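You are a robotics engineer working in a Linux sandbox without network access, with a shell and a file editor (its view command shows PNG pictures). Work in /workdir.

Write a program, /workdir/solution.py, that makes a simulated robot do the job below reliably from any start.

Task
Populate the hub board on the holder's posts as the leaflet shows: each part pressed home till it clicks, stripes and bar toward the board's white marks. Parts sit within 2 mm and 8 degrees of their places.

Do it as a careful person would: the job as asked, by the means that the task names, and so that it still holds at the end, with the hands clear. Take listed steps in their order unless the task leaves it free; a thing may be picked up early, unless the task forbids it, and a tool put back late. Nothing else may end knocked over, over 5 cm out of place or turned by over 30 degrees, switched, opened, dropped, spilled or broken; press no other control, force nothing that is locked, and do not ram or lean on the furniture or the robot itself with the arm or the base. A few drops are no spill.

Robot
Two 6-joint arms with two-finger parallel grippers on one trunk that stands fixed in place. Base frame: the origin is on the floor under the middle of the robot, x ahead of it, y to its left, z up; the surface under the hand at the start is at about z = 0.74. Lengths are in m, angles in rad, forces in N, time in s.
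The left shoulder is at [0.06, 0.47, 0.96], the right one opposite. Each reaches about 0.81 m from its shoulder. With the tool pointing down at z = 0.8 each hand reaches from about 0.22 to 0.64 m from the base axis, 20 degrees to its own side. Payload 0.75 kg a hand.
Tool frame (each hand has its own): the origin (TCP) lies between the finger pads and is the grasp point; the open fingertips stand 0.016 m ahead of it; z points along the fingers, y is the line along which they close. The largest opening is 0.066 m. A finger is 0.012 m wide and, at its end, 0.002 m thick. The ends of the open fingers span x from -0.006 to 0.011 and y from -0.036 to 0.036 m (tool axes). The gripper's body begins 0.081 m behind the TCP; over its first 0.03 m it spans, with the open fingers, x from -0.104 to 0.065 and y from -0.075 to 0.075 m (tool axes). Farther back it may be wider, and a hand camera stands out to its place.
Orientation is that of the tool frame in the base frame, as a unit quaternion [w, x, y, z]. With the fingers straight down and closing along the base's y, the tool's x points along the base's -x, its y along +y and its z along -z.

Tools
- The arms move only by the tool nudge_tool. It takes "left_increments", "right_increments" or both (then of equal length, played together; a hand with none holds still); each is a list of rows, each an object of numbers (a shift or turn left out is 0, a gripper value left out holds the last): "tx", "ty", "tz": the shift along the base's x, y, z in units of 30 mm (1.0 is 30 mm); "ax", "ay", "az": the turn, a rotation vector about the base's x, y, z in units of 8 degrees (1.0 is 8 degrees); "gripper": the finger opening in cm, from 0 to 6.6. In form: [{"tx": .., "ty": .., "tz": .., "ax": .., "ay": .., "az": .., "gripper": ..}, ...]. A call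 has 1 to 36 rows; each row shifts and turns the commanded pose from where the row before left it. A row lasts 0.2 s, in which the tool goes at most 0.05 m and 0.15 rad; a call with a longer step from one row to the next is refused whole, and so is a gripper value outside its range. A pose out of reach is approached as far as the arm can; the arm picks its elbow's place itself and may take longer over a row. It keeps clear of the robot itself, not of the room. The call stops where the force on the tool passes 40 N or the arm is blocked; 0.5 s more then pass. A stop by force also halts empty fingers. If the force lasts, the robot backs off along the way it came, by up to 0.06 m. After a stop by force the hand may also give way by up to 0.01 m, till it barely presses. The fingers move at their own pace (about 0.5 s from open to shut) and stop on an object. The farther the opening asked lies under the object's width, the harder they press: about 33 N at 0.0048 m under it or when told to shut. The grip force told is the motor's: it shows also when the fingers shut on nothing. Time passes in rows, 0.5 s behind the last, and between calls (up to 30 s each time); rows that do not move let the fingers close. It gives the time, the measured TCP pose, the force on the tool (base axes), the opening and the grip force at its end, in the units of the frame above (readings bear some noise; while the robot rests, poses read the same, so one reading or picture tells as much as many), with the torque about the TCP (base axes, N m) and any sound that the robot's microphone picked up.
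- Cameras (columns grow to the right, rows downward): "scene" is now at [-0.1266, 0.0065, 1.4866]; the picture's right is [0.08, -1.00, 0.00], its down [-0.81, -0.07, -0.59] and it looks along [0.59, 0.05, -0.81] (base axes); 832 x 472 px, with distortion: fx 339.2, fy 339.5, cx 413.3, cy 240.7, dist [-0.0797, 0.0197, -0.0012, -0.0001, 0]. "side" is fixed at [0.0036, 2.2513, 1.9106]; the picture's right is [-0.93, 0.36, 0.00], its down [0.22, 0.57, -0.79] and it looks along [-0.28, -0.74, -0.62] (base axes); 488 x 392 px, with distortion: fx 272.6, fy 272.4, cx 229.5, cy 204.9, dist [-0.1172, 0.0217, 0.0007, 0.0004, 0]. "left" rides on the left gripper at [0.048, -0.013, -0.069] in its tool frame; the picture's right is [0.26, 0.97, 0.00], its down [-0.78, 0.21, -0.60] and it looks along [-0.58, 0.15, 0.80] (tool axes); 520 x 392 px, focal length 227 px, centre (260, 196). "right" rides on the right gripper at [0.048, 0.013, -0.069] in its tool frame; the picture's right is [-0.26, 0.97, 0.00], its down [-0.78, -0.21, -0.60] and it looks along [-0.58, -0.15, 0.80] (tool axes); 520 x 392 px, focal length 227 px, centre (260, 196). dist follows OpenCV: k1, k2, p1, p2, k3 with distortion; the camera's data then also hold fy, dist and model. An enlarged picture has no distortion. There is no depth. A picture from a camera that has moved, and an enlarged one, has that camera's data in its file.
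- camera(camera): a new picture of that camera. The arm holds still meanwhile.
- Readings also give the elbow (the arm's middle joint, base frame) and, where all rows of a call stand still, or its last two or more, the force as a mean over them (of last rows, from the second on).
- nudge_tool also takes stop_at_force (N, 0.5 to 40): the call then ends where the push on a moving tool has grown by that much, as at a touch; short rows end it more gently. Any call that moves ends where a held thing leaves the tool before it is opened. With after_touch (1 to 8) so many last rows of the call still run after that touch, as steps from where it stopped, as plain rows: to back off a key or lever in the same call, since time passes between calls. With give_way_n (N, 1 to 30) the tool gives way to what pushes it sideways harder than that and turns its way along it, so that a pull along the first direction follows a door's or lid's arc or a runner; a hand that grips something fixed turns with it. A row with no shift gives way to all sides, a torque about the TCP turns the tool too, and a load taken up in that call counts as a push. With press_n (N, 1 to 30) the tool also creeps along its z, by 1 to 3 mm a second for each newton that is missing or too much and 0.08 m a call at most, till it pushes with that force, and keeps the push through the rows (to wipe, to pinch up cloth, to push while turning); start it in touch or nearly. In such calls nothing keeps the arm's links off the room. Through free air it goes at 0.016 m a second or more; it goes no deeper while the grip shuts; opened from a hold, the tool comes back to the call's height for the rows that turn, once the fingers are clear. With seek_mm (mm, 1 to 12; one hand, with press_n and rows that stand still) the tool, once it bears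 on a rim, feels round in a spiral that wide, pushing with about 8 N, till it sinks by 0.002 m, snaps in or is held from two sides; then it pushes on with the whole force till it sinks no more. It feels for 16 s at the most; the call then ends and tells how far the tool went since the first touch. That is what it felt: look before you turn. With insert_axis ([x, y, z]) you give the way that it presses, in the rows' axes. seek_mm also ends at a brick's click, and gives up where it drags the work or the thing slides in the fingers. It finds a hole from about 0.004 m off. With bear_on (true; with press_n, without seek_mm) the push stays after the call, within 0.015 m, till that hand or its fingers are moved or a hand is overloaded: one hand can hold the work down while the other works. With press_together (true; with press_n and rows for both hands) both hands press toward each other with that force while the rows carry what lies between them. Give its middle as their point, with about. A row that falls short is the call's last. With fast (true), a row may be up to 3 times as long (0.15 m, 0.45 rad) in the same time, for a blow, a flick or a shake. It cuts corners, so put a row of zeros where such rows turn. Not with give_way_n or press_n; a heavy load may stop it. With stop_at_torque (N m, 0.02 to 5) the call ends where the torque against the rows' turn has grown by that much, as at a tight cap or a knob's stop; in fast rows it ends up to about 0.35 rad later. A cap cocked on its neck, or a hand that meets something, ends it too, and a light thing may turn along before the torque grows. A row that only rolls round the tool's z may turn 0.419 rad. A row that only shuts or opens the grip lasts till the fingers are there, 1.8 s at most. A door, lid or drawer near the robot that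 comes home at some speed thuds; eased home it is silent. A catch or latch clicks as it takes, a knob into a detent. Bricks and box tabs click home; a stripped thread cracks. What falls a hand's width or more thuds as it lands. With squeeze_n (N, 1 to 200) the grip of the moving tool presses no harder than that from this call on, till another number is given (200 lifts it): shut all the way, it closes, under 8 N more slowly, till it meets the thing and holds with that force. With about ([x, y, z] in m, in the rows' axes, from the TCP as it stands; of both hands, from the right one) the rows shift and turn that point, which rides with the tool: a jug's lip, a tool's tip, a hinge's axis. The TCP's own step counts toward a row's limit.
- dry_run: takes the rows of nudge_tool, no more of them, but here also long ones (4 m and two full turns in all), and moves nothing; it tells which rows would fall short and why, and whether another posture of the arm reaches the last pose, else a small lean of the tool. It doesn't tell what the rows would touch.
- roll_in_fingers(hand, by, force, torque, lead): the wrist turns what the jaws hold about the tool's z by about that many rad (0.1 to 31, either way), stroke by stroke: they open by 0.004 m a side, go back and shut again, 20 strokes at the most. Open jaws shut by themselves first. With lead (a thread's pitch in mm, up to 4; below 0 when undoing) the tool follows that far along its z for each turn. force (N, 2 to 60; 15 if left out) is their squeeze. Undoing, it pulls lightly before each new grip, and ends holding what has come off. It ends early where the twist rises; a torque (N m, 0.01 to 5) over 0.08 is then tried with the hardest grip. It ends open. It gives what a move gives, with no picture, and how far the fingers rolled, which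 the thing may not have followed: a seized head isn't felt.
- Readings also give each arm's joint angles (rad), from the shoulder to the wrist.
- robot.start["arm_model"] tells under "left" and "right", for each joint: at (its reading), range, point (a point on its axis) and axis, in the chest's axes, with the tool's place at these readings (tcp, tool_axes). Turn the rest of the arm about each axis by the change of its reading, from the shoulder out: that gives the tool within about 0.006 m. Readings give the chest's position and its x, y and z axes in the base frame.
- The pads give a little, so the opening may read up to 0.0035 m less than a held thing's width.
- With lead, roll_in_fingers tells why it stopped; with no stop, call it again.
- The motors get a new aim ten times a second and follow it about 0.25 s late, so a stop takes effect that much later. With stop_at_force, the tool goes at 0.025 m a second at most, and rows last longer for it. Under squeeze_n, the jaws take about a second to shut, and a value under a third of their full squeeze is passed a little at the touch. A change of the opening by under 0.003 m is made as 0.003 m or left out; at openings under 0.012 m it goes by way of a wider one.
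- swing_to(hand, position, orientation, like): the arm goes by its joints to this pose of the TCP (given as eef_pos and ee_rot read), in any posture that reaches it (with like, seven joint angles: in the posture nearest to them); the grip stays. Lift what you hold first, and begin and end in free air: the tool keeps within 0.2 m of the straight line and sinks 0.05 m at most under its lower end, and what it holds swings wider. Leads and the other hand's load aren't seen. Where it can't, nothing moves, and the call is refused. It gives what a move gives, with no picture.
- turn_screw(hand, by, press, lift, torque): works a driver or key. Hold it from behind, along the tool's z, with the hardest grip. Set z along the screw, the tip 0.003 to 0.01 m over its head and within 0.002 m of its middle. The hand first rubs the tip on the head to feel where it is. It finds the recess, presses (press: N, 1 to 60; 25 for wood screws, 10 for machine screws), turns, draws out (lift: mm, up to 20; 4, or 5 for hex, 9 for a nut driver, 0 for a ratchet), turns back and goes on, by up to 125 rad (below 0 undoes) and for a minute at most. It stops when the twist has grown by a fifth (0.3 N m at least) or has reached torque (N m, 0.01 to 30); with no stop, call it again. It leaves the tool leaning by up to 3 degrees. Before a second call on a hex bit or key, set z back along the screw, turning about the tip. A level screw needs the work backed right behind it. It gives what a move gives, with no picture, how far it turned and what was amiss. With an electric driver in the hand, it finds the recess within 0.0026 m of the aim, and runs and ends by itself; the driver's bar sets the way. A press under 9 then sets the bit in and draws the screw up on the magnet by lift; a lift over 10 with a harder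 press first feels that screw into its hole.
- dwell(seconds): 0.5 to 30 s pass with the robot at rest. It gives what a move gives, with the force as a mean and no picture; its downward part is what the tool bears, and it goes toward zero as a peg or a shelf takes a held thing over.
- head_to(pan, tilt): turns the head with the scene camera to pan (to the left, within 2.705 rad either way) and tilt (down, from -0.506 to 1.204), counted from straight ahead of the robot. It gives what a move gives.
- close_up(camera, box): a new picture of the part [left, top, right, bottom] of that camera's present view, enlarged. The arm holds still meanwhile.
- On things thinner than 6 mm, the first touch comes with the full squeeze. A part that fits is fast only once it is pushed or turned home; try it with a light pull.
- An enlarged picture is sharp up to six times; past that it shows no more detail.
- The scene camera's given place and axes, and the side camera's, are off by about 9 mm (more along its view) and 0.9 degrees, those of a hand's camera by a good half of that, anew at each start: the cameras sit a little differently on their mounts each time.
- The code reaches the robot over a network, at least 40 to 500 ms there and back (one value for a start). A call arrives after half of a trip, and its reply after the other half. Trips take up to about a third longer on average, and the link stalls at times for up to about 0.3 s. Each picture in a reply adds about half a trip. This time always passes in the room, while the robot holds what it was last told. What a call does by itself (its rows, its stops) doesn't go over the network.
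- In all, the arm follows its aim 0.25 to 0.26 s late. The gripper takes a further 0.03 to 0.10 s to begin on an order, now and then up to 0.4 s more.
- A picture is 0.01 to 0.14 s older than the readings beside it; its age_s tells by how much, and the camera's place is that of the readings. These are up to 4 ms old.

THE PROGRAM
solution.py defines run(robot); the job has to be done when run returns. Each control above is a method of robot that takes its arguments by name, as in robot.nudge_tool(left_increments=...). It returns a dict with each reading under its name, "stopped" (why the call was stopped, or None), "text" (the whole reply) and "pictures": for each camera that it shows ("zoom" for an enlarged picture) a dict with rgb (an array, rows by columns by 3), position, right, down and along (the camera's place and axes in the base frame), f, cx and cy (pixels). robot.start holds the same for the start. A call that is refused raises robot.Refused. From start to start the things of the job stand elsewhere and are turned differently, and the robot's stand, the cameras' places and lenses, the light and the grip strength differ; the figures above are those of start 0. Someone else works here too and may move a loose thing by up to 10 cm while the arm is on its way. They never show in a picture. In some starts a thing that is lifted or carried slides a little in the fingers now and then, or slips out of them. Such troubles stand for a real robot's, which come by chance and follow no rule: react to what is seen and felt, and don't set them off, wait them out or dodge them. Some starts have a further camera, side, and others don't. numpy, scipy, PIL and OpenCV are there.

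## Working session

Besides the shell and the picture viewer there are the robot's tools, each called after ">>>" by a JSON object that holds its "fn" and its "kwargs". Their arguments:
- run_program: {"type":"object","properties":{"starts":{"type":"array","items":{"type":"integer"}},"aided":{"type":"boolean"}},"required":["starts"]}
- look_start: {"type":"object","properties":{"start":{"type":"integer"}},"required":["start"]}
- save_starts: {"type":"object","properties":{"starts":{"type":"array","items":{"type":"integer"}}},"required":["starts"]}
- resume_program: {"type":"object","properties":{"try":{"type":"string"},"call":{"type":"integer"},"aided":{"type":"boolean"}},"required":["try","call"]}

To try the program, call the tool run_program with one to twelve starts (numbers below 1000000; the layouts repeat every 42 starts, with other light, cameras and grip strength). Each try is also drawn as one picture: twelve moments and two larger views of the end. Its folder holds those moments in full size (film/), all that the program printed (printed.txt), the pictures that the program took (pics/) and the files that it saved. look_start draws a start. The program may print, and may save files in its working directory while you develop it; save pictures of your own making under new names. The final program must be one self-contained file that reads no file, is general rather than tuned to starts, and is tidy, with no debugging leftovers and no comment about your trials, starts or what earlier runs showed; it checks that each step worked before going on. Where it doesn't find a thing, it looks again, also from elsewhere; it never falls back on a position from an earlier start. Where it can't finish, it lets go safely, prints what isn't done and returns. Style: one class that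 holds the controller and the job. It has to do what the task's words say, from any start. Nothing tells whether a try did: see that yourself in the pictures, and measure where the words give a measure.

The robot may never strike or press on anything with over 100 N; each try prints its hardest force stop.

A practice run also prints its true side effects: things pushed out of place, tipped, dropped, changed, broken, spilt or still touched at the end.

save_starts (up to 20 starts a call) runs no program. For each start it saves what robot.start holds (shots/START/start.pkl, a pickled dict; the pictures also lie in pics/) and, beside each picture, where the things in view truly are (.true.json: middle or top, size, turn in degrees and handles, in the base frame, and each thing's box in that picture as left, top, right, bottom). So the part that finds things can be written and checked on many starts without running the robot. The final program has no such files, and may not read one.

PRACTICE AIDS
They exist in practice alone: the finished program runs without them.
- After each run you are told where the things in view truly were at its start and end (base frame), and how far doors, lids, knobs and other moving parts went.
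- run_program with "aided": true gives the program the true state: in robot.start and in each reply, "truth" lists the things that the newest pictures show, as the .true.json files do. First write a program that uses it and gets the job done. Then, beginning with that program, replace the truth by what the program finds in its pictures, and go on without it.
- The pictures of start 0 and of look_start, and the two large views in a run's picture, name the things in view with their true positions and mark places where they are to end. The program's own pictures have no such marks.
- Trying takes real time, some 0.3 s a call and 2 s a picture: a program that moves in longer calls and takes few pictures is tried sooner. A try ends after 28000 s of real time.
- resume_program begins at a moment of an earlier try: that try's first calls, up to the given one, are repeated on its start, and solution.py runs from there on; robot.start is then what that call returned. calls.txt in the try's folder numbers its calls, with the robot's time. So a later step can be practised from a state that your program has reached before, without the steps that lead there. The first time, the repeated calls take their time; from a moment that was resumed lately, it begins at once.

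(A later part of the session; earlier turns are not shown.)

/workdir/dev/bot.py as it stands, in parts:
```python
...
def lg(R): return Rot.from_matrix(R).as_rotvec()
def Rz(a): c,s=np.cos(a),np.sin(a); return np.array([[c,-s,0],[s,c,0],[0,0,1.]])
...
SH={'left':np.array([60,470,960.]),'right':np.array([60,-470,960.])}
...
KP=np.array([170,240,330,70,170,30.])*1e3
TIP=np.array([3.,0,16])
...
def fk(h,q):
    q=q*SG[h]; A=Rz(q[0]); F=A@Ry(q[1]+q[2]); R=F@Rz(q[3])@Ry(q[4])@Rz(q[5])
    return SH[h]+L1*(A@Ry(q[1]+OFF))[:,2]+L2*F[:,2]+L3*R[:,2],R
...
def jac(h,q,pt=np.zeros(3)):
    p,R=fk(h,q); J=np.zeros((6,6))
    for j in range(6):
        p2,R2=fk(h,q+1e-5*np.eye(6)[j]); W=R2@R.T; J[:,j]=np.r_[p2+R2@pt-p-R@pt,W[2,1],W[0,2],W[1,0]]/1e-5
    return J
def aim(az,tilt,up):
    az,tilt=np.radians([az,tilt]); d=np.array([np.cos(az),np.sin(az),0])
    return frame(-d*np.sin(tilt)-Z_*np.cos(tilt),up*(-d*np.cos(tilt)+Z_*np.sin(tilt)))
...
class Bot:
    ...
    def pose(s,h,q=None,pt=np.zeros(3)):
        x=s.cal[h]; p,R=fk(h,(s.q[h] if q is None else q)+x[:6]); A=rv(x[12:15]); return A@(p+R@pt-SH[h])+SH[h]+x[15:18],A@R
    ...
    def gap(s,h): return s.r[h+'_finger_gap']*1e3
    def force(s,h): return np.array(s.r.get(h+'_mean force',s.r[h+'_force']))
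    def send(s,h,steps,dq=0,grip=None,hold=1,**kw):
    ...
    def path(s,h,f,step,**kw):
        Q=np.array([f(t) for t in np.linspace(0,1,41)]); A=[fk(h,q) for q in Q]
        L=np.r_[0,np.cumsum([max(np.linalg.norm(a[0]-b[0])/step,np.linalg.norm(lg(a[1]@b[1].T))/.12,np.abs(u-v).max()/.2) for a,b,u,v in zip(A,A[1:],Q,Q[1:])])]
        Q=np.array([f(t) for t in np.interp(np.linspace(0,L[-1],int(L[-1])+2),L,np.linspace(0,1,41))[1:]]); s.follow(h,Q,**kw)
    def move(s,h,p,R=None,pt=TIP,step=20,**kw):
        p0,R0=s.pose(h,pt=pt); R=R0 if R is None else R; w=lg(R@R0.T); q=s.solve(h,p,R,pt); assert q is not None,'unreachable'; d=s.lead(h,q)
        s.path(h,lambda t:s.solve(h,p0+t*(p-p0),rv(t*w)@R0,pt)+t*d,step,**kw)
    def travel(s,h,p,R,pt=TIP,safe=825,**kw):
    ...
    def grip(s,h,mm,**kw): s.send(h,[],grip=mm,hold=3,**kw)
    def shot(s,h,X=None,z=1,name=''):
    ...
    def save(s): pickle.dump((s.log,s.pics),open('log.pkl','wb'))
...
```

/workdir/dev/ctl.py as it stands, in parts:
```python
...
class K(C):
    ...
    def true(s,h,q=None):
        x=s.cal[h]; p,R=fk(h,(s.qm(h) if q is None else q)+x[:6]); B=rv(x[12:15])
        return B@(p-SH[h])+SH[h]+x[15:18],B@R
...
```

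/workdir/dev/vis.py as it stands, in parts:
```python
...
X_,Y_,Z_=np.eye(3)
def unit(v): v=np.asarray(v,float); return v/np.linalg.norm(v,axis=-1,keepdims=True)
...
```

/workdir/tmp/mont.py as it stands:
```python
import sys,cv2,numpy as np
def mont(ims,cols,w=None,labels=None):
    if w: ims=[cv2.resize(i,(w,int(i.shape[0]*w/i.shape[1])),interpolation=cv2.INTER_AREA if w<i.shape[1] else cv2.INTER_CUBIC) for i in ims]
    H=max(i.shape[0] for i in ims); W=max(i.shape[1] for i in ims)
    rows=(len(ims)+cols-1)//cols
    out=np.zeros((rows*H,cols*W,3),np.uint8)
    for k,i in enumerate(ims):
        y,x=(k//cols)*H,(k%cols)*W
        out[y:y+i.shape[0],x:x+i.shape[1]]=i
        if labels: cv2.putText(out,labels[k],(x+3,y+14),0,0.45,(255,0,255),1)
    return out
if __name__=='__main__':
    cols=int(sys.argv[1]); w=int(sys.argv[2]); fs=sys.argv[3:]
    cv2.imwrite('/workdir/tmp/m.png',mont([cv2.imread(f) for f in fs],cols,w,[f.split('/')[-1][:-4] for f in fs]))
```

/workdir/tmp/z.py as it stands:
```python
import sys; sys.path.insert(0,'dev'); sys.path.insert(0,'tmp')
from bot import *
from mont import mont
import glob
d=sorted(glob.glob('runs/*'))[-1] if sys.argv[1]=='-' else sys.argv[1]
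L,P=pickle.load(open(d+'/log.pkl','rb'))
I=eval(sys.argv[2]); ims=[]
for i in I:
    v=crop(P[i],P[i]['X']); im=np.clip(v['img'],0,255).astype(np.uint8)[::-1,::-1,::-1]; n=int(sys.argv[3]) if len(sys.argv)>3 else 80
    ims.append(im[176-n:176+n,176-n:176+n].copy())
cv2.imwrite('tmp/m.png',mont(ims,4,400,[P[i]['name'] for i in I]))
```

View /workdir/tmp/m.png

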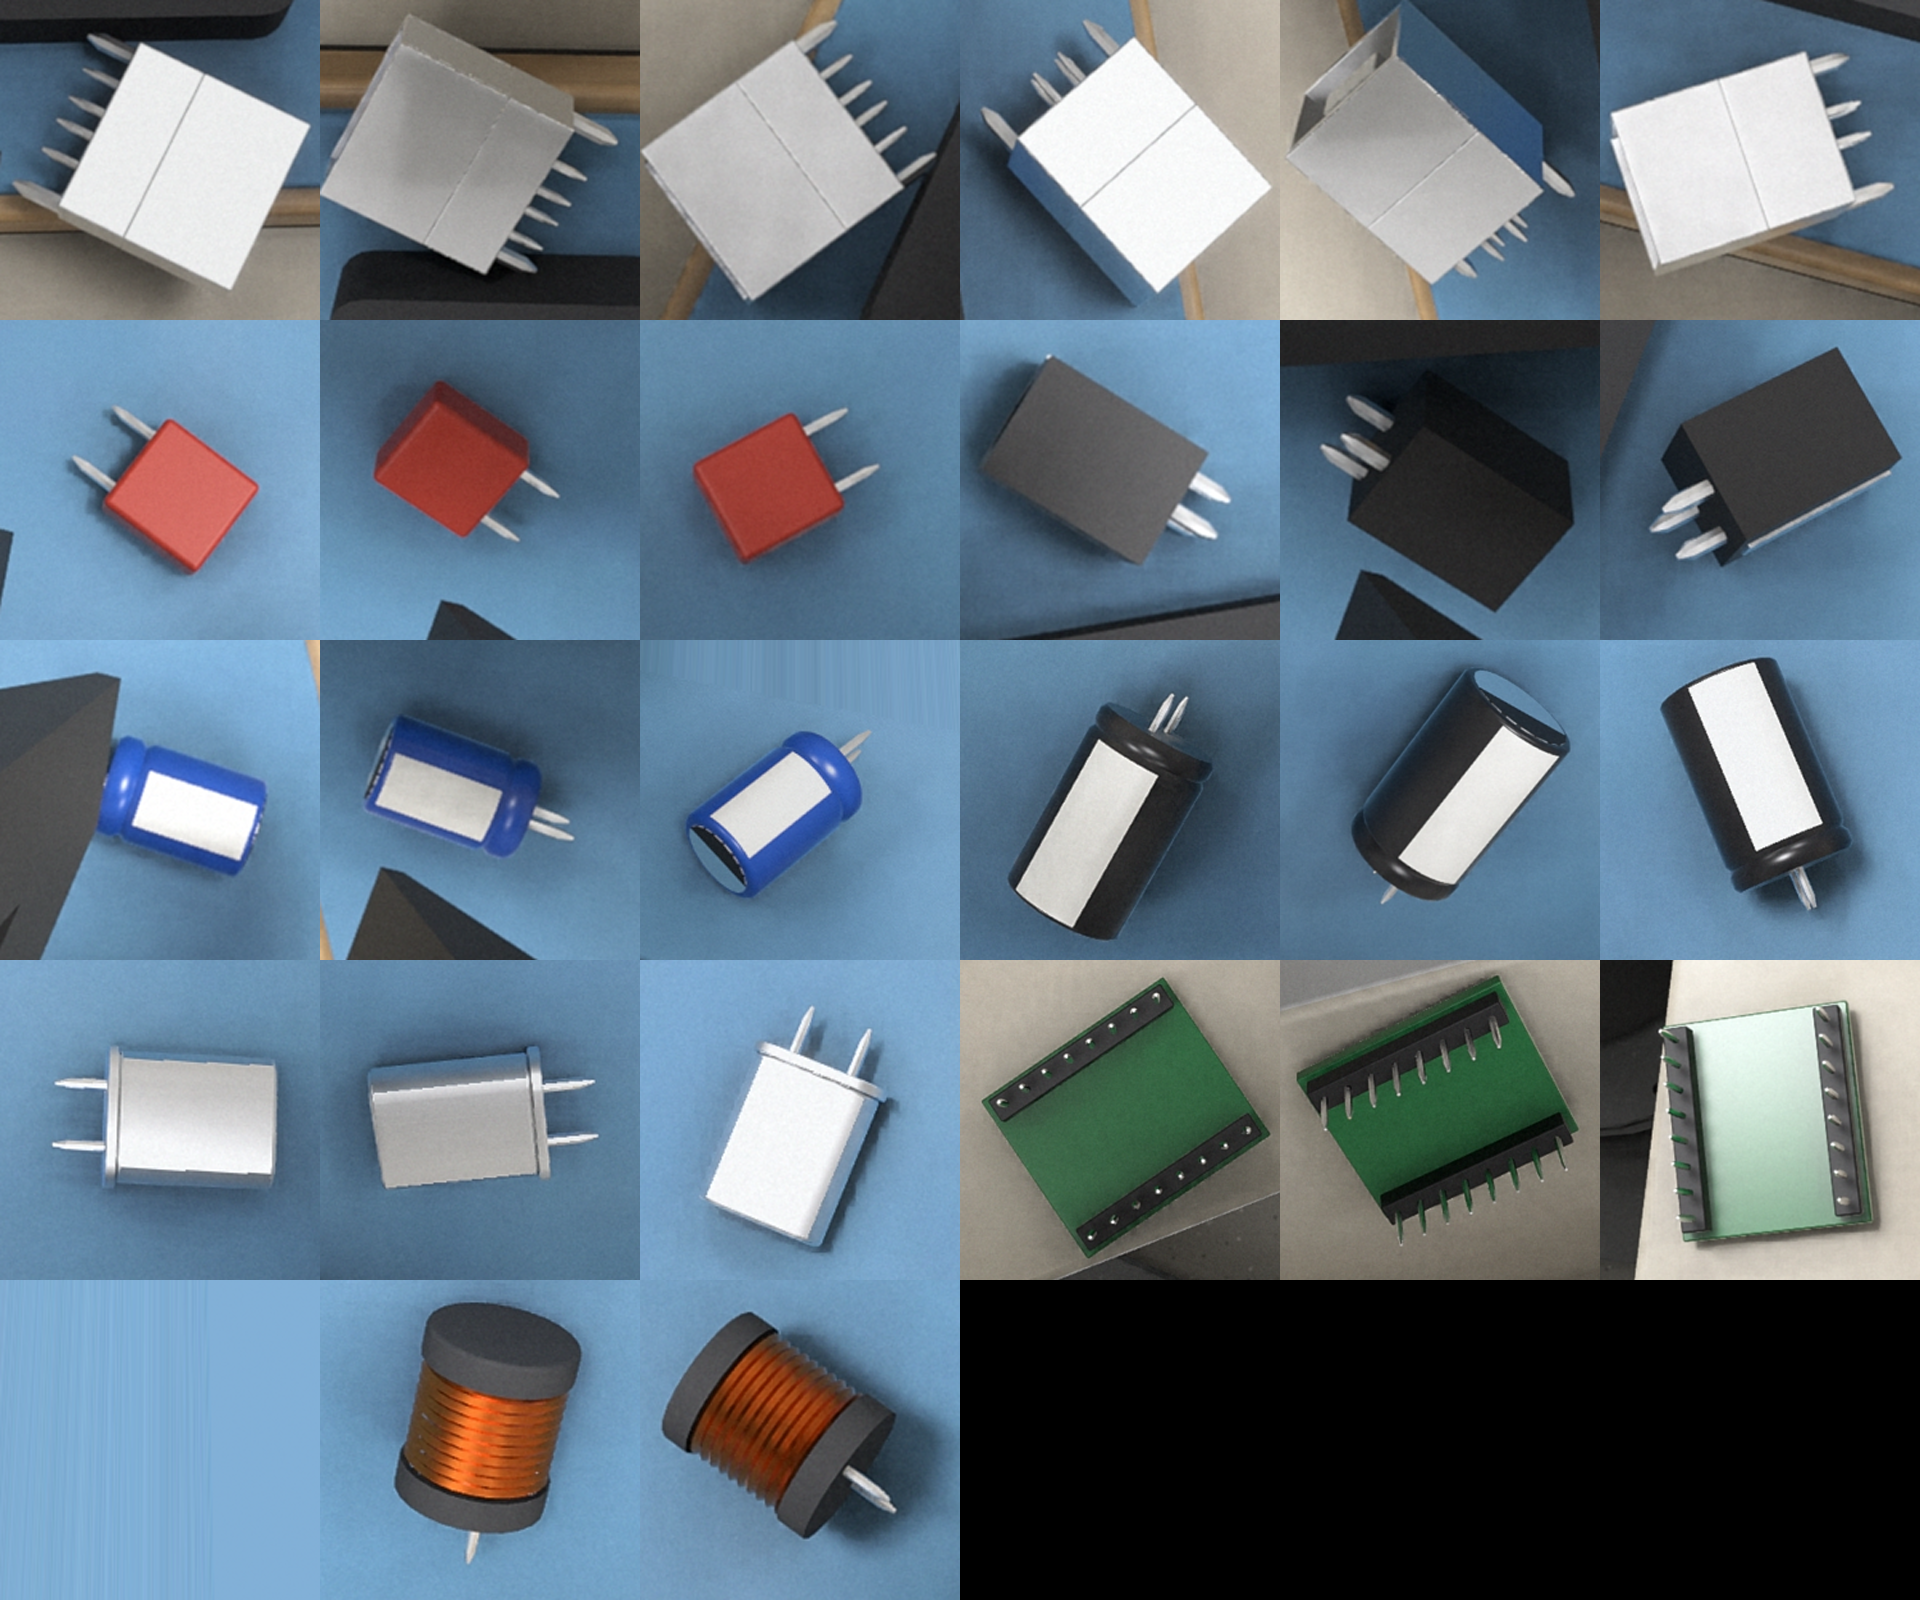

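```bash
cd /workdir; cat > solution.py <<'EOF'
import sys; sys.path.insert(0,'/workdir/dev'); sys.path.insert(0,'/workdir/tmp')
from bot import *
def run(robot):
    robot.start=robot.nudge_tool(left_increments=[{}])
    c=Bot(robot); h='left'; o='right'
    tb,Rb,ti,Ri,seat,slack=pickle.load(open('/workdir/tmp/state.pkl','rb'))
    ti=np.array([4.9,-.3,18.9]); cmd=np.zeros(3)
    tip=lambda:c.pose(h,pt=ti-4.4*Ri[:,2])[0]-seat+[-.15,.35,0]
    def go(*W,hold=0):
        nonlocal cmd
        W=np.array([cmd]+list(W)); c.send(h,[np.r_[d,0,0,0] for d in np.diff(W,axis=0)],hold=hold); cmd=W[-1]
    def look(n):
        for a in(h,o): c.shot(a,tip()+seat+[0,0,4],5,n)
    try:
        print(tip()); B=np.array([-3.,0,-2])
        for i in range(10):
            go(B+[0,0,5],B+[0,0,10]); a=tip(); go(B+[0,0,5],B,B+[0,0,-3],B+[0,0,-6]); print(i,a,tip(),c.force(h))
        for i in range(16):
            B[:2]-=(.9 if i<2 else .5)*tip()[:2]
            go(B+[0,0,5],B+[0,0,10]); a=tip(); go(B+[0,0,5],B,B+[0,0,-3],B+[0,0,-6]); print(i,a,tip(),c.force(h))
            if np.hypot(*tip()[:2])<.5 or tip()[2]<-1: look(str(i))
            if tip()[2]<-1: break
        look('end')
    finally: c.save()
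EOF
```

```text
(no output)
```

>>> {"fn": "resume_program", "kwargs": {"try": "021_start0", "call": 127}}

```text
start 0: the program ran to its end; ended at 217 s after 29 calls; force stops 0; side effects: hb board is still touched; hb fuse1 is still touched; picture: runs/030_start0/film.png
truly, at the start (base frame, m): large hub board middle [0.516, 0.145, 0.769], turned -90.0 degrees; upright usb socket middle [0.322, 0.211, 0.753], turned -118.0 degrees; small capacitor middle [0.329, -0.122, 0.754], turned 101.0 degrees; square usb socket middle [0.297, 0.115, 0.755], turned -147.0 degrees; box fuse middle [0.344, 0.031, 0.752], turned -138.0 degrees; small capacitor middle [0.536, -0.104, 0.754], turned -45.0 degrees; large capacitor middle [0.326, -0.052, 0.756], turned 38.0 degrees; upright usb socket middle [0.32, -0.006, 0.753], turned 173.0 degrees; tall crystal middle [0.322, -0.084, 0.752], turned -12.0 degrees; small capacitor middle [0.308, 0.068, 0.754], turned 59.0 degrees; upright usb socket middle [0.477, -0.134, 0.753], turned -34.0 degrees; power jack middle [0.358, 0.077, 0.755], turned 143.0 degrees; chip module middle [0.259, -0.167, 0.746], turned 103.0 degrees; small capacitor middle [0.52, -0.248, 0.744], turned -148.0 degrees; box fuse middle [0.441, 0.141, 0.752], turned -164.0 degrees; choke coil middle [0.549, -0.161, 0.756], turned 37.0 degrees
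truly, at the end (base frame, m): large hub board middle [0.47, -0.005, 0.772], turned -90.0 degrees; upright usb socket middle [0.322, 0.211, 0.753], turned -118.0 degrees; square usb socket middle [0.297, 0.115, 0.755], turned -147.0 degrees; box fuse middle [0.447, 0.009, 0.773], turned 90.0 degrees; small capacitor middle [0.536, -0.104, 0.754], turned -45.0 degrees; large capacitor middle [0.326, -0.052, 0.756], turned 38.0 degrees; upright usb socket middle [0.32, -0.006, 0.753], turned 173.0 degrees; small capacitor middle [0.308, 0.068, 0.754], turned 59.0 degrees; power jack middle [0.359, 0.077, 0.755], turned 146.0 degrees; chip module middle [0.259, -0.167, 0.746], turned 103.0 degrees; box fuse middle [0.441, 0.141, 0.752], turned -164.0 degrees; choke coil middle [0.549, -0.161, 0.756], turned 37.0 degrees; upright usb socket middle [0.286, -0.234, 0.747], turned -9.0 degrees; hub kit board middle [0.441, -0.005, 0.752], turned -90.0 degrees; board holder middle [0.471, -0.005, 0.761], turned -90.0 degrees; hub board leaflet middle [0.777, -0.075, 0.873], turned -104.0 degrees
[-1.37 -0.31  1.16]
0 [-3.55  1.17 -0.16] [-3.04 -0.5  -0.16] [-2.6  5.   6. ]
1 [-4.81  0.81 -0.3 ] [-3.45 -0.6  -0.18] [-3.7  4.3  6.1]
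2 [-4.83  0.62 -0.12] [-3.57 -0.66 -0.33] [-3.5  3.6  6.3]
3 [-5.    0.32 -0.28] [-4.04 -0.66 -0.35] [-3.4  5.8  6. ]
4 [-5.16  0.21 -0.2 ] [-3.69 -0.72 -0.39] [-4.4  6.3  6. ]
5 [-5.35  0.34 -0.1 ] [-3.76 -0.42 -0.08] [-4.3  8.6  7. ]
6 [-4.96  0.16 -0.24] [-3.71 -0.99 -0.18] [-4.2  6.6  6.7]
7 [-5.08 -0.08 -0.15] [-3.78 -1.24 -0.18] [-0.6  1.8  4.8]
8 [-5.45  0.13 -0.55] [-3.89 -1.02 -0.09] [-4.5  6.   6.9]
9 [-5.16 -0.23 -0.21] [-4.06 -1.04 -0.19] [-3.9  6.5  7.4]
0 [-4.5  -0.67 -0.19] [-1.69 -0.51 -0.13] [-4.7  7.   6.4]
1 [-2.69  0.06 -0.27] [-0.27  0.5  -2.89] [-5.1  9.6  6.2]
```

```bash
cd /workdir; python tmp/z.py - "[0,1]" 110
```

```text
(no output)
```

View /workdir/tmp/m.png

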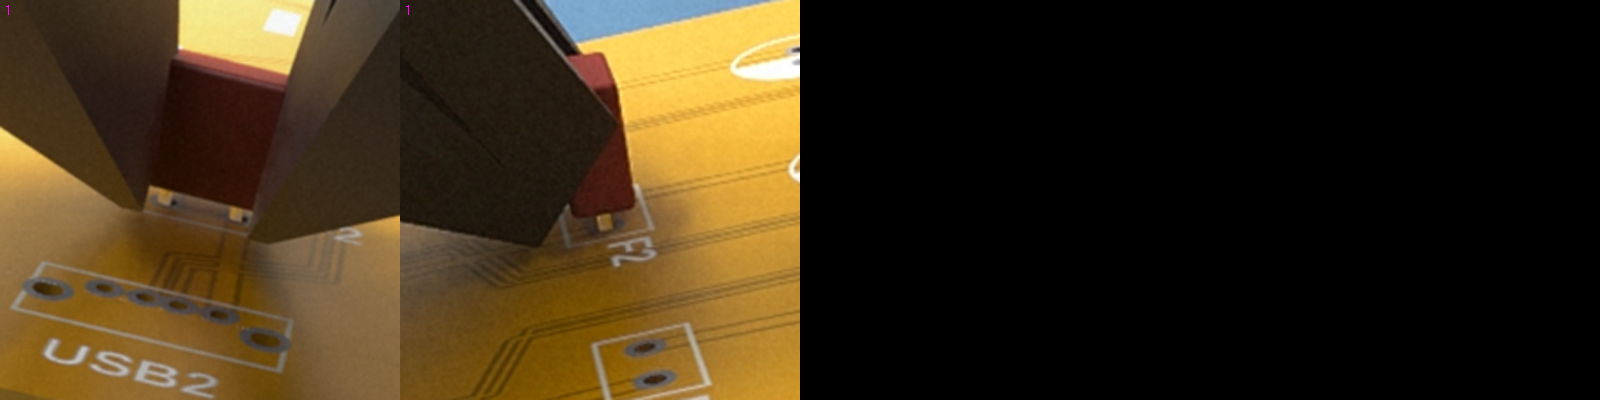

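```bash
cd /workdir; tail -6 runs/030_start0/calls.txt
cat > solution.py <<'EOF'
import sys; sys.path.insert(0,'/workdir/dev'); sys.path.insert(0,'/workdir/tmp')
from bot import *
def run(robot):
    robot.start=robot.nudge_tool(left_increments=[{}])
    c=Bot(robot); h='left'; o='right'
    tb,Rb,ti,Ri,seat,slack=pickle.load(open('/workdir/tmp/state.pkl','rb'))
    cmd=np.zeros(3); CORNER=np.array([8.3,0,16])
    tip=lambda:c.pose(h,pt=CORNER)[0]-seat
    def go(*W,hold=0,**kw):
        nonlocal cmd
        W=np.array([cmd]+list(W)); c.send(h,[np.r_[d,0,0,0] for d in np.diff(W,axis=0)],hold=hold,**kw); cmd=W[-1]
    def look(n): c.shot(o,seat+[0,0,6],5,n); print(n,tip(),c.force(h),c.gap(h))
    try:
        go([0,0,6]); look('relax'); c.grip(h,14); look('open')
        go(cmd+[0,0,12],cmd+[0,0,22],hold=1); look('up'); c.grip(h,0)
        for i in range(4):
            go(cmd+[0,0,8],hold=0); e=np.array([0,0,14])-tip() if i==0 else e
            go(cmd+e*.5,cmd+e+[0,0,-8],hold=1); e=np.array([0,0,11.5])-tip(); print(e)
        look('over')
        for i in range(14):
            e=-tip()[:2]; go(cmd+np.r_[.7*e,-2.5],hold=2); print(i,tip(),c.force(h))
            if i%3==2 or c.notes: look(str(i))
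            if c.notes: break
        go(cmd+[0,0,20],cmd+[0,0,45],hold=1); look('end')
    finally: c.save()
EOF
```

```text
151 214.1 s nudge_tool
152 215.6 s nudge_tool
153 215.9 s close_up
154 216.3 s close_up
155 216.7 s close_up
156 217.1 s close_up
```

>>> {"fn": "resume_program", "kwargs": {"try": "030_start0", "call": 152}}

```text
start 0: the program ran to its end; ended at 247 s after 30 calls; force stops 1, the hardest at 40 N; side effects: none; picture: runs/031_start0/film.png
truly, at the start (base frame, m): large hub board middle [0.516, 0.145, 0.769], turned -90.0 degrees; upright usb socket middle [0.322, 0.211, 0.753], turned -118.0 degrees; small capacitor middle [0.329, -0.122, 0.754], turned 101.0 degrees; square usb socket middle [0.297, 0.115, 0.755], turned -147.0 degrees; box fuse middle [0.344, 0.031, 0.752], turned -138.0 degrees; small capacitor middle [0.536, -0.104, 0.754], turned -45.0 degrees; large capacitor middle [0.326, -0.052, 0.756], turned 38.0 degrees; upright usb socket middle [0.32, -0.006, 0.753], turned 173.0 degrees; tall crystal middle [0.322, -0.084, 0.752], turned -12.0 degrees; small capacitor middle [0.308, 0.068, 0.754], turned 59.0 degrees; upright usb socket middle [0.477, -0.134, 0.753], turned -34.0 degrees; power jack middle [0.358, 0.077, 0.755], turned 143.0 degrees; chip module middle [0.259, -0.167, 0.746], turned 103.0 degrees; small capacitor middle [0.52, -0.248, 0.744], turned -148.0 degrees; box fuse middle [0.441, 0.141, 0.752], turned -164.0 degrees; choke coil middle [0.549, -0.161, 0.756], turned 37.0 degrees
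truly, at the end (base frame, m): large hub board middle [0.497, -0.025, 0.772], turned -91.0 degrees; upright usb socket middle [0.322, 0.211, 0.753], turned -118.0 degrees; square usb socket middle [0.297, 0.115, 0.755], turned -147.0 degrees; box fuse middle [0.474, -0.01, 0.773], turned 89.0 degrees; small capacitor middle [0.55, -0.145, 0.754], turned 106.0 degrees; large capacitor middle [0.326, -0.052, 0.756], turned 38.0 degrees; upright usb socket middle [0.32, -0.006, 0.753], turned 173.0 degrees; small capacitor middle [0.308, 0.068, 0.754], turned 59.0 degrees; power jack middle [0.359, 0.077, 0.755], turned 143.0 degrees; chip module middle [0.259, -0.167, 0.746], turned 103.0 degrees; box fuse middle [0.441, 0.141, 0.752], turned -164.0 degrees; choke coil middle [0.549, -0.161, 0.756], turned 37.0 degrees; upright usb socket middle [0.286, -0.234, 0.747], turned -9.0 degrees; hub kit board middle [0.441, -0.005, 0.752], turned -90.0 degrees; board holder middle [0.496, -0.025, 0.761], turned -91.0 degrees; hub board leaflet middle [0.777, -0.075, 0.873], turned -104.0 degrees
relax [-4.6   0.22  1.09] [ 0.7 -1.9  0.3] 7.4
open [-3.91  1.95  1.09] [-1.73  4.21  1.56] 14.4
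up [-6.25  2.42 10.36] [  5.  -11.1  -6. ] 14.4
[ -0.17   1.29 -11.07]
[-0.58  1.39 -2.21]
[-0.95  1.52 -2.04]
[-0.91  0.11  0.07]
over [ 0.91 -0.11 11.43] [ 1.7 -3.9  3.8] 0.0
0 [ 1.29 -0.42 11.47] [ 1.45 -3.75  4.21]
1 [ 1.7  -0.28 11.42] [ 0.05 -0.95  5.72]
2 [ 2.32 -0.11 11.22] [ 1.85 -4.04  7.3 ]
2 [ 2.32 -0.11 11.22] [ 1.85 -4.04  7.3 ] 0.0
3 [ 1.97 -0.69 11.16] [ 1.67 -2.81  8.63]
4 [ 1.77 -0.94 11.04] [ 1.99 -4.17  9.1 ]
5 [-7.91 -3.98  3.11] [ 1.07 -4.61  8.8 ]
5 [-7.91 -3.98  3.11] [ 1.07 -4.61  8.8 ] 0.0
6 [-7.5  -4.37  1.09] [-2.26 -2.43  7.35]
   TEXT stopped in row 3 (left hand): the force on the tool passed its limit at 40 N (the readings are from after the stop); the commanded pose is now the measured one
7 [-2.2  -2.77  1.06] [-5.03  0.66 12.45]
7 [-2.2  -2.77  1.06] [-5.03  0.66 12.45] 0.0
end [-3.44 -4.78 36.48] [  5.2 -11.1  -6.3] 0.0
```

```bash
cd /workdir; python tmp/z.py - "range(8)" 170
```

```text
(no output)
```

View /workdir/tmp/m.png

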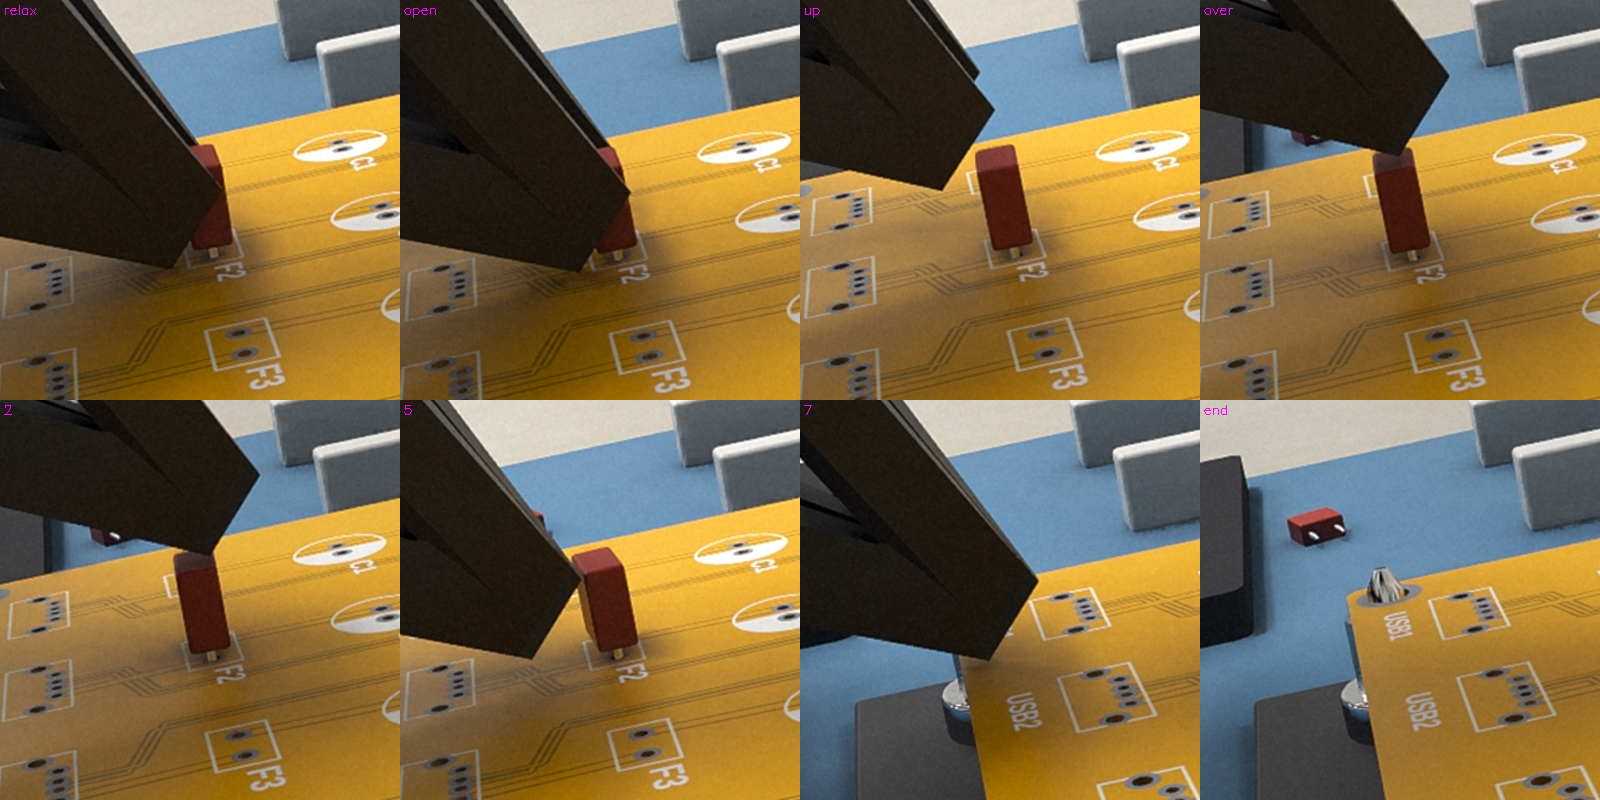

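```bash
cd /workdir; tail -31 runs/031_start0/calls.txt | head -18 | tr '\n' ';'
cat > solution.py <<'EOF'
import sys; sys.path.insert(0,'/workdir/dev'); sys.path.insert(0,'/workdir/tmp')
from bot import *
def run(robot):
    robot.start=robot.nudge_tool(left_increments=[{}])
    c=Bot(robot); h='left'; o='right'
    tb,Rb,ti,Ri,seat,slack=pickle.load(open('/workdir/tmp/state.pkl','rb'))
    CORNER=np.array([8.3,0,16])
    tip=lambda:c.pose(h,pt=CORNER)[0]-seat
    def look(n): c.shot(o,seat+[0,0,6],5,n)
    try:
        q=c.q[h].copy(); d=jac(h,q+c.cal[h][:6],CORNER)[2]*-1/KP; print(d*1e3,jac(h,q,CORNER)@d); n=0
        for i in range(10):
            a,b=fk(h,q+n*d),fk(h,q+(n+3)*d); n+=3
            c.send(h,[np.r_[b[0]-a[0],lg(b[1]@a[1].T)]],hold=2); print(n,tip(),c.force(h),c.r['left_ft_torque'])
            if i%3==2 or c.notes: look(str(i))
            if c.notes: print([k for k in c.r if not k.startswith(('left','right'))]); break
        a,b=fk(h,q+n*d),fk(h,q-8*d); c.send(h,[np.r_[b[0]-a[0],lg(b[1]@a[1].T)]/2]*2+[np.r_[0,0,15,0,0,0.]]); look('end')
    finally: c.save()
EOF
```

```text
152 215.6 s nudge_tool;153 216.6 s nudge_tool;154 217.6 s nudge_tool;155 217.8 s close_up;156 219.5 s nudge_tool;157 219.8 s close_up;158 221.2 s nudge_tool;159 221.5 s close_up;160 223.2 s nudge_tool;161 224.1 s nudge_tool;162 225.6 s nudge_tool;163 226.5 s nudge_tool;164 227.9 s nudge_tool;165 228.9 s nudge_tool;166 230.3 s nudge_tool;167 231.3 s nudge_tool;168 232.7 s nudge_tool;169 232.9 s close_up;
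```

>>> {"fn": "resume_program", "kwargs": {"try": "031_start0", "call": 168}}

```text
start 0: the program ran to its end; ended at 246 s after 13 calls; force stops 0; side effects: none; picture: runs/032_start0/film.png
truly, at the start (base frame, m): large hub board middle [0.516, 0.145, 0.769], turned -90.0 degrees; upright usb socket middle [0.322, 0.211, 0.753], turned -118.0 degrees; small capacitor middle [0.329, -0.122, 0.754], turned 101.0 degrees; square usb socket middle [0.297, 0.115, 0.755], turned -147.0 degrees; box fuse middle [0.344, 0.031, 0.752], turned -138.0 degrees; small capacitor middle [0.536, -0.104, 0.754], turned -45.0 degrees; large capacitor middle [0.326, -0.052, 0.756], turned 38.0 degrees; upright usb socket middle [0.32, -0.006, 0.753], turned 173.0 degrees; tall crystal middle [0.322, -0.084, 0.752], turned -12.0 degrees; small capacitor middle [0.308, 0.068, 0.754], turned 59.0 degrees; upright usb socket middle [0.477, -0.134, 0.753], turned -34.0 degrees; power jack middle [0.358, 0.077, 0.755], turned 143.0 degrees; chip module middle [0.259, -0.167, 0.746], turned 103.0 degrees; small capacitor middle [0.52, -0.248, 0.744], turned -148.0 degrees; box fuse middle [0.441, 0.141, 0.752], turned -164.0 degrees; choke coil middle [0.549, -0.161, 0.756], turned 37.0 degrees
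truly, at the end (base frame, m): large hub board middle [0.47, -0.005, 0.772], turned -90.0 degrees; upright usb socket middle [0.322, 0.211, 0.753], turned -118.0 degrees; square usb socket middle [0.297, 0.115, 0.755], turned -147.0 degrees; box fuse middle [0.448, 0.009, 0.772], turned 87.0 degrees; small capacitor middle [0.536, -0.104, 0.754], turned -45.0 degrees; large capacitor middle [0.326, -0.052, 0.756], turned 38.0 degrees; upright usb socket middle [0.32, -0.006, 0.753], turned 173.0 degrees; small capacitor middle [0.308, 0.068, 0.754], turned 59.0 degrees; power jack middle [0.359, 0.077, 0.755], turned 148.0 degrees; chip module middle [0.259, -0.167, 0.746], turned 103.0 degrees; box fuse middle [0.441, 0.141, 0.752], turned -164.0 degrees; choke coil middle [0.549, -0.161, 0.756], turned 37.0 degrees; upright usb socket middle [0.286, -0.234, 0.747], turned -9.0 degrees; hub kit board middle [0.441, -0.005, 0.752], turned -90.0 degrees; board holder middle [0.471, -0.005, 0.761], turned -90.0 degrees; hub board leaflet middle [0.777, -0.075, 0.873], turned -104.0 degrees
[-0.    2.47  0.97  1.63 -0.17  0.  ] [-0.51  0.68 -1.98  0.    0.    0.  ]
3 [ 1.25 -0.66 11.08] [ 2.25 -4.77  6.65] [-0.16, -0.08, -0.26]
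6 [ 1.14 -0.49 10.99] [-0.05  0.07 10.13] [-0.07, -0.04, -0.22]
9 [ 1.3  -0.28 10.9 ] [ 0.8  -2.42 12.68] [-0.07, -0.09, -0.13]
12 [ 1.3  -0.2  10.88] [-0.13  0.46 16.73] [-0.22, 0.08, -0.08]
15 [ 1.21  0.18 10.84] [-0.99  1.19 19.87] [-0.07, 0.0, 0.08]
18 [ 1.16  0.15 10.66] [-1.01  1.77 22.01] [-0.04, -0.07, -0.09]
   TEXT heard: snap
21 [0.75 0.03 9.76] [ 1.05 -2.38 23.86] [-0.02, -0.07, 0.11]
['stopped', 'text', 't', 'chest position', 'chest axes', 'head pan, tilt', 'heard', 'pictures']
```

```bash
cd /workdir; python tmp/z.py - "range(4)" 110
```

```text
(no output)
```

View /workdir/tmp/m.png

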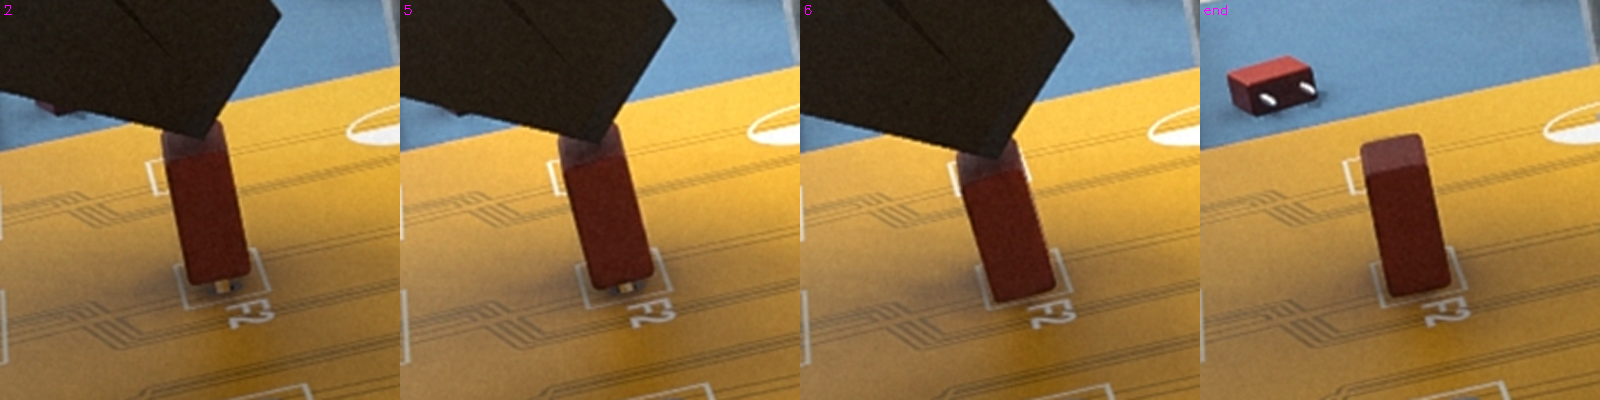

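```bash
cd /workdir
python - <<'EOF'
import json,glob,numpy as np
T=json.load(open('shots/0/pics/000_scene.true.json')); print(type(T), (T if isinstance(T,list) else T[list(T)[0]])[1])
rows=[]
for s in range(42):
    seen={}
    for f in glob.glob(f'shots/{s}/pics/*.true.json'):
        T=json.load(open(f)); T=T if isinstance(T,list) else T.get('things',T)
        for t in T:
            if 'centre' in t: seen[t['name'],tuple(t['centre'])]=t
    for t in seen.values():
        if max(t['size'])<.03:
            x,y,z=np.array(t['centre'])*1e3; rows.append((s,t['name'],x,y,z,min(np.hypot(x-60,y-470),np.hypot(x-60,y+470)),t['tilt'],t['yaw']))
r=np.array([a[5] for a in rows]); print(len(rows),np.percentile(r,[0,10,50,75,90,95,99,100]),[(k,(r>k).sum()) for k in(560,580,590,600,620,640,660)])
for a in sorted(rows,key=lambda a:-a[5])[:14]: print(a[0],a[1],np.round(a[2:]))
X=np.array([a[2:5] for a in rows]); print(np.percentile(X,[0,1,5,50,95,99,100],axis=0))
import collections
for n in sorted({a[1] for a in rows}): print(n,sorted(collections.Counter(int(round(a[6]/10)*10) for a in rows if a[1]==n).items()))
EOF
```

```text
Traceback (most recent call last):
  File "<stdin>", line 2, in <module>
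TypeError: 'float' object is not subscriptable
```

```bash
cd /workdir; head -c 700 shots/0/pics/000_scene.true.json | tr -d ' \n'; echo; cat > tmp/allparts.py <<'EOF'
import json,glob,numpy as np,pickle
rows=[]
for s in range(42):
    seen={}
    for f in glob.glob(f'shots/{s}/pics/*.true.json'):
        T=json.load(open(f)); T=[v for v in T.values() if isinstance(v,list) and v and isinstance(v[0],dict)]
        for t in sum(T,[]):
            if 'centre' in t: seen[t['name'],tuple(t['centre'])]=t
    for t in seen.values():
        if max(t['size'])<.03:
            x,y,z=np.array(t['centre'])*1e3; rows.append((s,t['name'],x,y,z,min(np.hypot(x-60,y-470),np.hypot(x-60,y+470)),t['tilt'],t['yaw']))
pickle.dump(rows,open('tmp/allparts.pkl','wb'))
r=np.array([a[5] for a in rows]); print(len(rows),np.percentile(r,[0,10,50,75,90,95,99,100]).round(),[(k,int((r>k).sum())) for k in(560,580,590,600,620,640,660)])
for a in sorted(rows,key=lambda a:-a[5])[:12]: print(a[0],a[1],np.round(a[2:]))
X=np.array([a[2:5] for a in rows]); print(np.percentile(X,[0,1,5,50,95,99,100],axis=0).round().T)
import collections
for n in sorted({a[1] for a in rows}): print(n,sorted(collections.Counter(int(round(a[6]/10)*10) for a in rows if a[1]==n).items()))
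EOF
python tmp/allparts.py
```

```text
{"time_s":0.0,"things":[{"name":"largehubboard","centre":[0.516,0.145,0.769],"size":[0.12,0.11,0.01],"yaw":-90.0,"tilt":0,"foot_top_z":[0.764,0.774],"box":[357,191,403,222]},{"name":"uprightusbsocket","centre":[0.322,0.211,0.753],"size":[0.014,0.006,0.019],"yaw":-118.0,"tilt":91,"foot_top_z":[0.75,0.757],"box":[341,260,350,268]},{"name":"smallcapacitor","centre":[0.329,-0.122,0.754],"size":[0.008,0.008,0.016],"yaw":101.0,"tilt":90,"foot_top_z":[0.749,0.759]},{"name":"squareusbsocket","centre":[0.297,0.115,0.755],"size":[0.012,0.011,0.02],"yaw":-147.0,"tilt":90,"foot_top_z":[0.75,0.761],"box":[377,271,3Traceback (most recent call last):
  File "/workdir/tmp/allparts.py", line 10, in <module>
    if max(t['size'])<.03:
           ~^^^^^^^^
KeyError: 'size'
```

```bash
cd /workdir; sed -i "s/max(t\['size'\])<.03/max(t.get('size',[1]))<.03/" tmp/allparts.py; python tmp/allparts.py
```

```text
623 [267. 383. 492. 542. 622. 653. 703. 724.] [(560, 124), (580, 95), (590, 90), (600, 80), (620, 66), (640, 44), (660, 28)]
24 tall crystal [ 616.   -6.  752.  724.   92. -137.]
33 power jack [ 667.   76.  745.  724.   90. -146.]
10 power jack [692. 126. 745. 720.  90. 133.]
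33 tall crystal [618.  19. 752. 717.  92.   0.]
25 tall crystal [616. -25. 752. 712.  92.  70.]
28 large capacitor [626.  40. 746. 711.  90. -58.]
34 large capacitor [631.  58. 756. 704.  90. 164.]
19 power jack [588. -13. 755. 698.  90.   8.]
38 tall crystal [ 589.   20.  752.  695.   90. -127.]
38 box fuse [574.  -9. 752. 690.  90.  46.]
2 tall crystal [562.  -1. 752. 687.  92. -72.]
9 upright usb socket [601.  47. 751. 687. 116. -17.]
[[ 256.  260.  280.  362.  589.  649.  692.]
 [-381. -291. -230.    5.  233.  302.  343.]
 [ 742.  742.  742.  753.  756.  763.  764.]]
box fuse [(0, 2), (90, 116), (180, 1)]
chip module [(0, 37), (10, 1), (180, 4)]
choke coil [(0, 2), (90, 22)]
large capacitor [(50, 1), (90, 40)]
power jack [(90, 41), (120, 1)]
small capacitor [(0, 2), (90, 131), (110, 1), (120, 1), (180, 1)]
square usb socket [(0, 1), (40, 1), (90, 35), (100, 3), (130, 1), (180, 1)]
tall crystal [(90, 37), (100, 1), (110, 1)]
upright usb socket [(0, 8), (60, 2), (90, 121), (110, 2), (120, 3), (180, 2)]
```

```bash
cd /workdir; cat > solution.py <<'EOF'
import sys; sys.path.insert(0,'/workdir/dev'); sys.path.insert(0,'/workdir/tmp')
from bot import *
def run(robot):
    c=Bot(robot)
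    try:
        H=np.array([340,0,850.])
        RL=aim(100,50,-1); RR=aim(260,50,1)@Rz(np.pi/2)
        c.travel('left',H-40*RL[:,2]+[0,60,0],RL,grip=10); c.travel('right',H-40*RR[:,2],RR,grip=10); c.move('left',H-30*RL[:,2],RL)
        print(c.q, fk('left',c.q['left'])[0],fk('right',c.q['right'])[0])
        a=H-(fk('left',c.q['left'])[0]+16*RL[:,2]); tgt=fk('right',c.q['right'])[0]; d=tgt-fk('left',c.q['left'])[0]; print(d)
        r=robot.dry_run(left_increments=[dict(tx=float(d[0]/300),ty=float(d[1]/300),tz=float(d[2]/300))]*12); print(r['text'][:600])
        c.move('right',H+[0,-150,30],RR)
        h='left'
        for P,R in(([340,30,800.],aim(130,20,1)),([520,20,820.],aim(180,42,-1))):
            P=np.array(P); c.travel(h,P,R); rad=unit((P-SH[h])*[1,1,0]); tan=np.cross(Z_,rad)
            for name,D in(('z',np.array([0,0,18.])),('skew',np.array([0,0,18.])-3*rad+5*tan)):
                E=[];U=[]; corr=np.zeros(3)
                for i in range(9):
                    c.send(h,[np.r_[D/2,0,0,0]]*2,hold=0); U.append(c.pose(h,pt=TIP)[0]-P); c.send(h,[np.r_[(corr-D)/3,0,0,0]]*3,hold=0); e=P-c.pose(h,pt=TIP)[0]; E.append(e); corr=e*(1 if i==0 else .6)
                print(name,c.q[h][2].round(2),'up',np.mean(U[3:],0),'F',c.force(h),' '.join('%.1f,%.1f,%.1f'%tuple(e) for e in E))
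    finally: c.save()
EOF
```

```text
(no output)
```

>>> {"fn": "run_program", "kwargs": {"starts": [0]}}

```text
start 0: the program ran to its end; ended at 124 s after 82 calls; force stops 0; side effects: none; picture: runs/033_start0/film.png
truly, at the start (base frame, m): large hub board middle [0.516, 0.145, 0.769], turned -90.0 degrees; upright usb socket middle [0.322, 0.211, 0.753], turned -118.0 degrees; small capacitor middle [0.329, -0.122, 0.754], turned 101.0 degrees; square usb socket middle [0.297, 0.115, 0.755], turned -147.0 degrees; box fuse middle [0.344, 0.031, 0.752], turned -138.0 degrees; small capacitor middle [0.536, -0.104, 0.754], turned -45.0 degrees; large capacitor middle [0.326, -0.052, 0.756], turned 38.0 degrees; upright usb socket middle [0.32, -0.006, 0.753], turned 173.0 degrees; tall crystal middle [0.322, -0.084, 0.752], turned -12.0 degrees; small capacitor middle [0.308, 0.068, 0.754], turned 59.0 degrees; upright usb socket middle [0.477, -0.134, 0.753], turned -34.0 degrees; power jack middle [0.358, 0.077, 0.755], turned 143.0 degrees; chip module middle [0.259, -0.167, 0.746], turned 103.0 degrees; small capacitor middle [0.52, -0.248, 0.744], turned -148.0 degrees; box fuse middle [0.441, 0.141, 0.752], turned -164.0 degrees; choke coil middle [0.549, -0.161, 0.756], turned 37.0 degrees
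truly, at the end (base frame, m): large hub board middle [0.516, 0.145, 0.769], turned -90.0 degrees; upright usb socket middle [0.322, 0.211, 0.753], turned -118.0 degrees; small capacitor middle [0.329, -0.122, 0.754], turned 101.0 degrees; square usb socket middle [0.297, 0.115, 0.755], turned -147.0 degrees; box fuse middle [0.344, 0.031, 0.752], turned -138.0 degrees; small capacitor middle [0.536, -0.104, 0.754], turned -45.0 degrees; large capacitor middle [0.326, -0.052, 0.756], turned 38.0 degrees; upright usb socket middle [0.32, -0.006, 0.753], turned 173.0 degrees; tall crystal middle [0.322, -0.084, 0.752], turned -12.0 degrees; small capacitor middle [0.308, 0.068, 0.754], turned 59.0 degrees; upright usb socket middle [0.477, -0.134, 0.753], turned -34.0 degrees; power jack middle [0.358, 0.077, 0.755], turned 143.0 degrees; chip module middle [0.259, -0.167, 0.746], turned 103.0 degrees; box fuse middle [0.441, 0.141, 0.752], turned -164.0 degrees; choke coil middle [0.549, -0.161, 0.756], turned 37.0 degrees; upright usb socket middle [0.286, -0.234, 0.747], turned -9.0 degrees
{'left': array([ 0.88,  0.38,  1.95,  1.43,  0.41, -1.87]), 'right': array([0.86, 0.32, 2.  , 1.42, 0.39, 2.95])} [323.52  27.8  874.56] [327.6  -43.61 886.3 ]
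[  4.08 -71.41  11.74]
every row is in reach
z 1.65 up [-3.29  5.43  0.05] F [-1.8  3.6  3.7] 1.4,1.0,0.5 1.3,1.5,-1.1 -0.6,1.2,-1.0 -0.2,0.4,-0.0 0.1,-0.8,-0.5 0.7,-1.7,2.2 1.2,-1.8,2.1 0.3,-0.9,0.5 -0.5,0.2,0.3
skew 1.65 up [-0.35  4.56  4.37] F [-4.   7.4  2.1] -1.3,-0.5,0.1 -1.0,0.3,-0.9 0.3,0.4,0.2 -0.4,-0.0,0.0 -0.2,-0.5,0.5 -0.2,-0.4,-0.3 0.2,-0.4,0.2 0.6,-0.8,1.7 1.1,-1.0,1.5
z 1.06 up [-2.64  2.6  -2.57] F [-4.8  6.2  3.8] -2.2,3.8,-17.8 0.0,0.2,-4.0 -0.0,-0.1,-1.4 -0.0,0.0,-0.9 0.1,0.1,0.1 0.0,0.1,0.0 0.2,-0.1,0.9 0.6,-0.4,1.5 1.2,-0.6,1.6
skew 1.05 up [-0.58  1.26  2.15] F [-7.2 10.1  3.5] 0.9,-2.0,3.1 0.0,1.4,0.3 0.0,-1.1,0.0 -0.1,-0.5,0.6 0.3,0.0,-0.0 -0.5,0.4,-0.4 -0.1,-0.5,0.1 -0.3,0.1,0.5 0.5,0.7,-0.3
```

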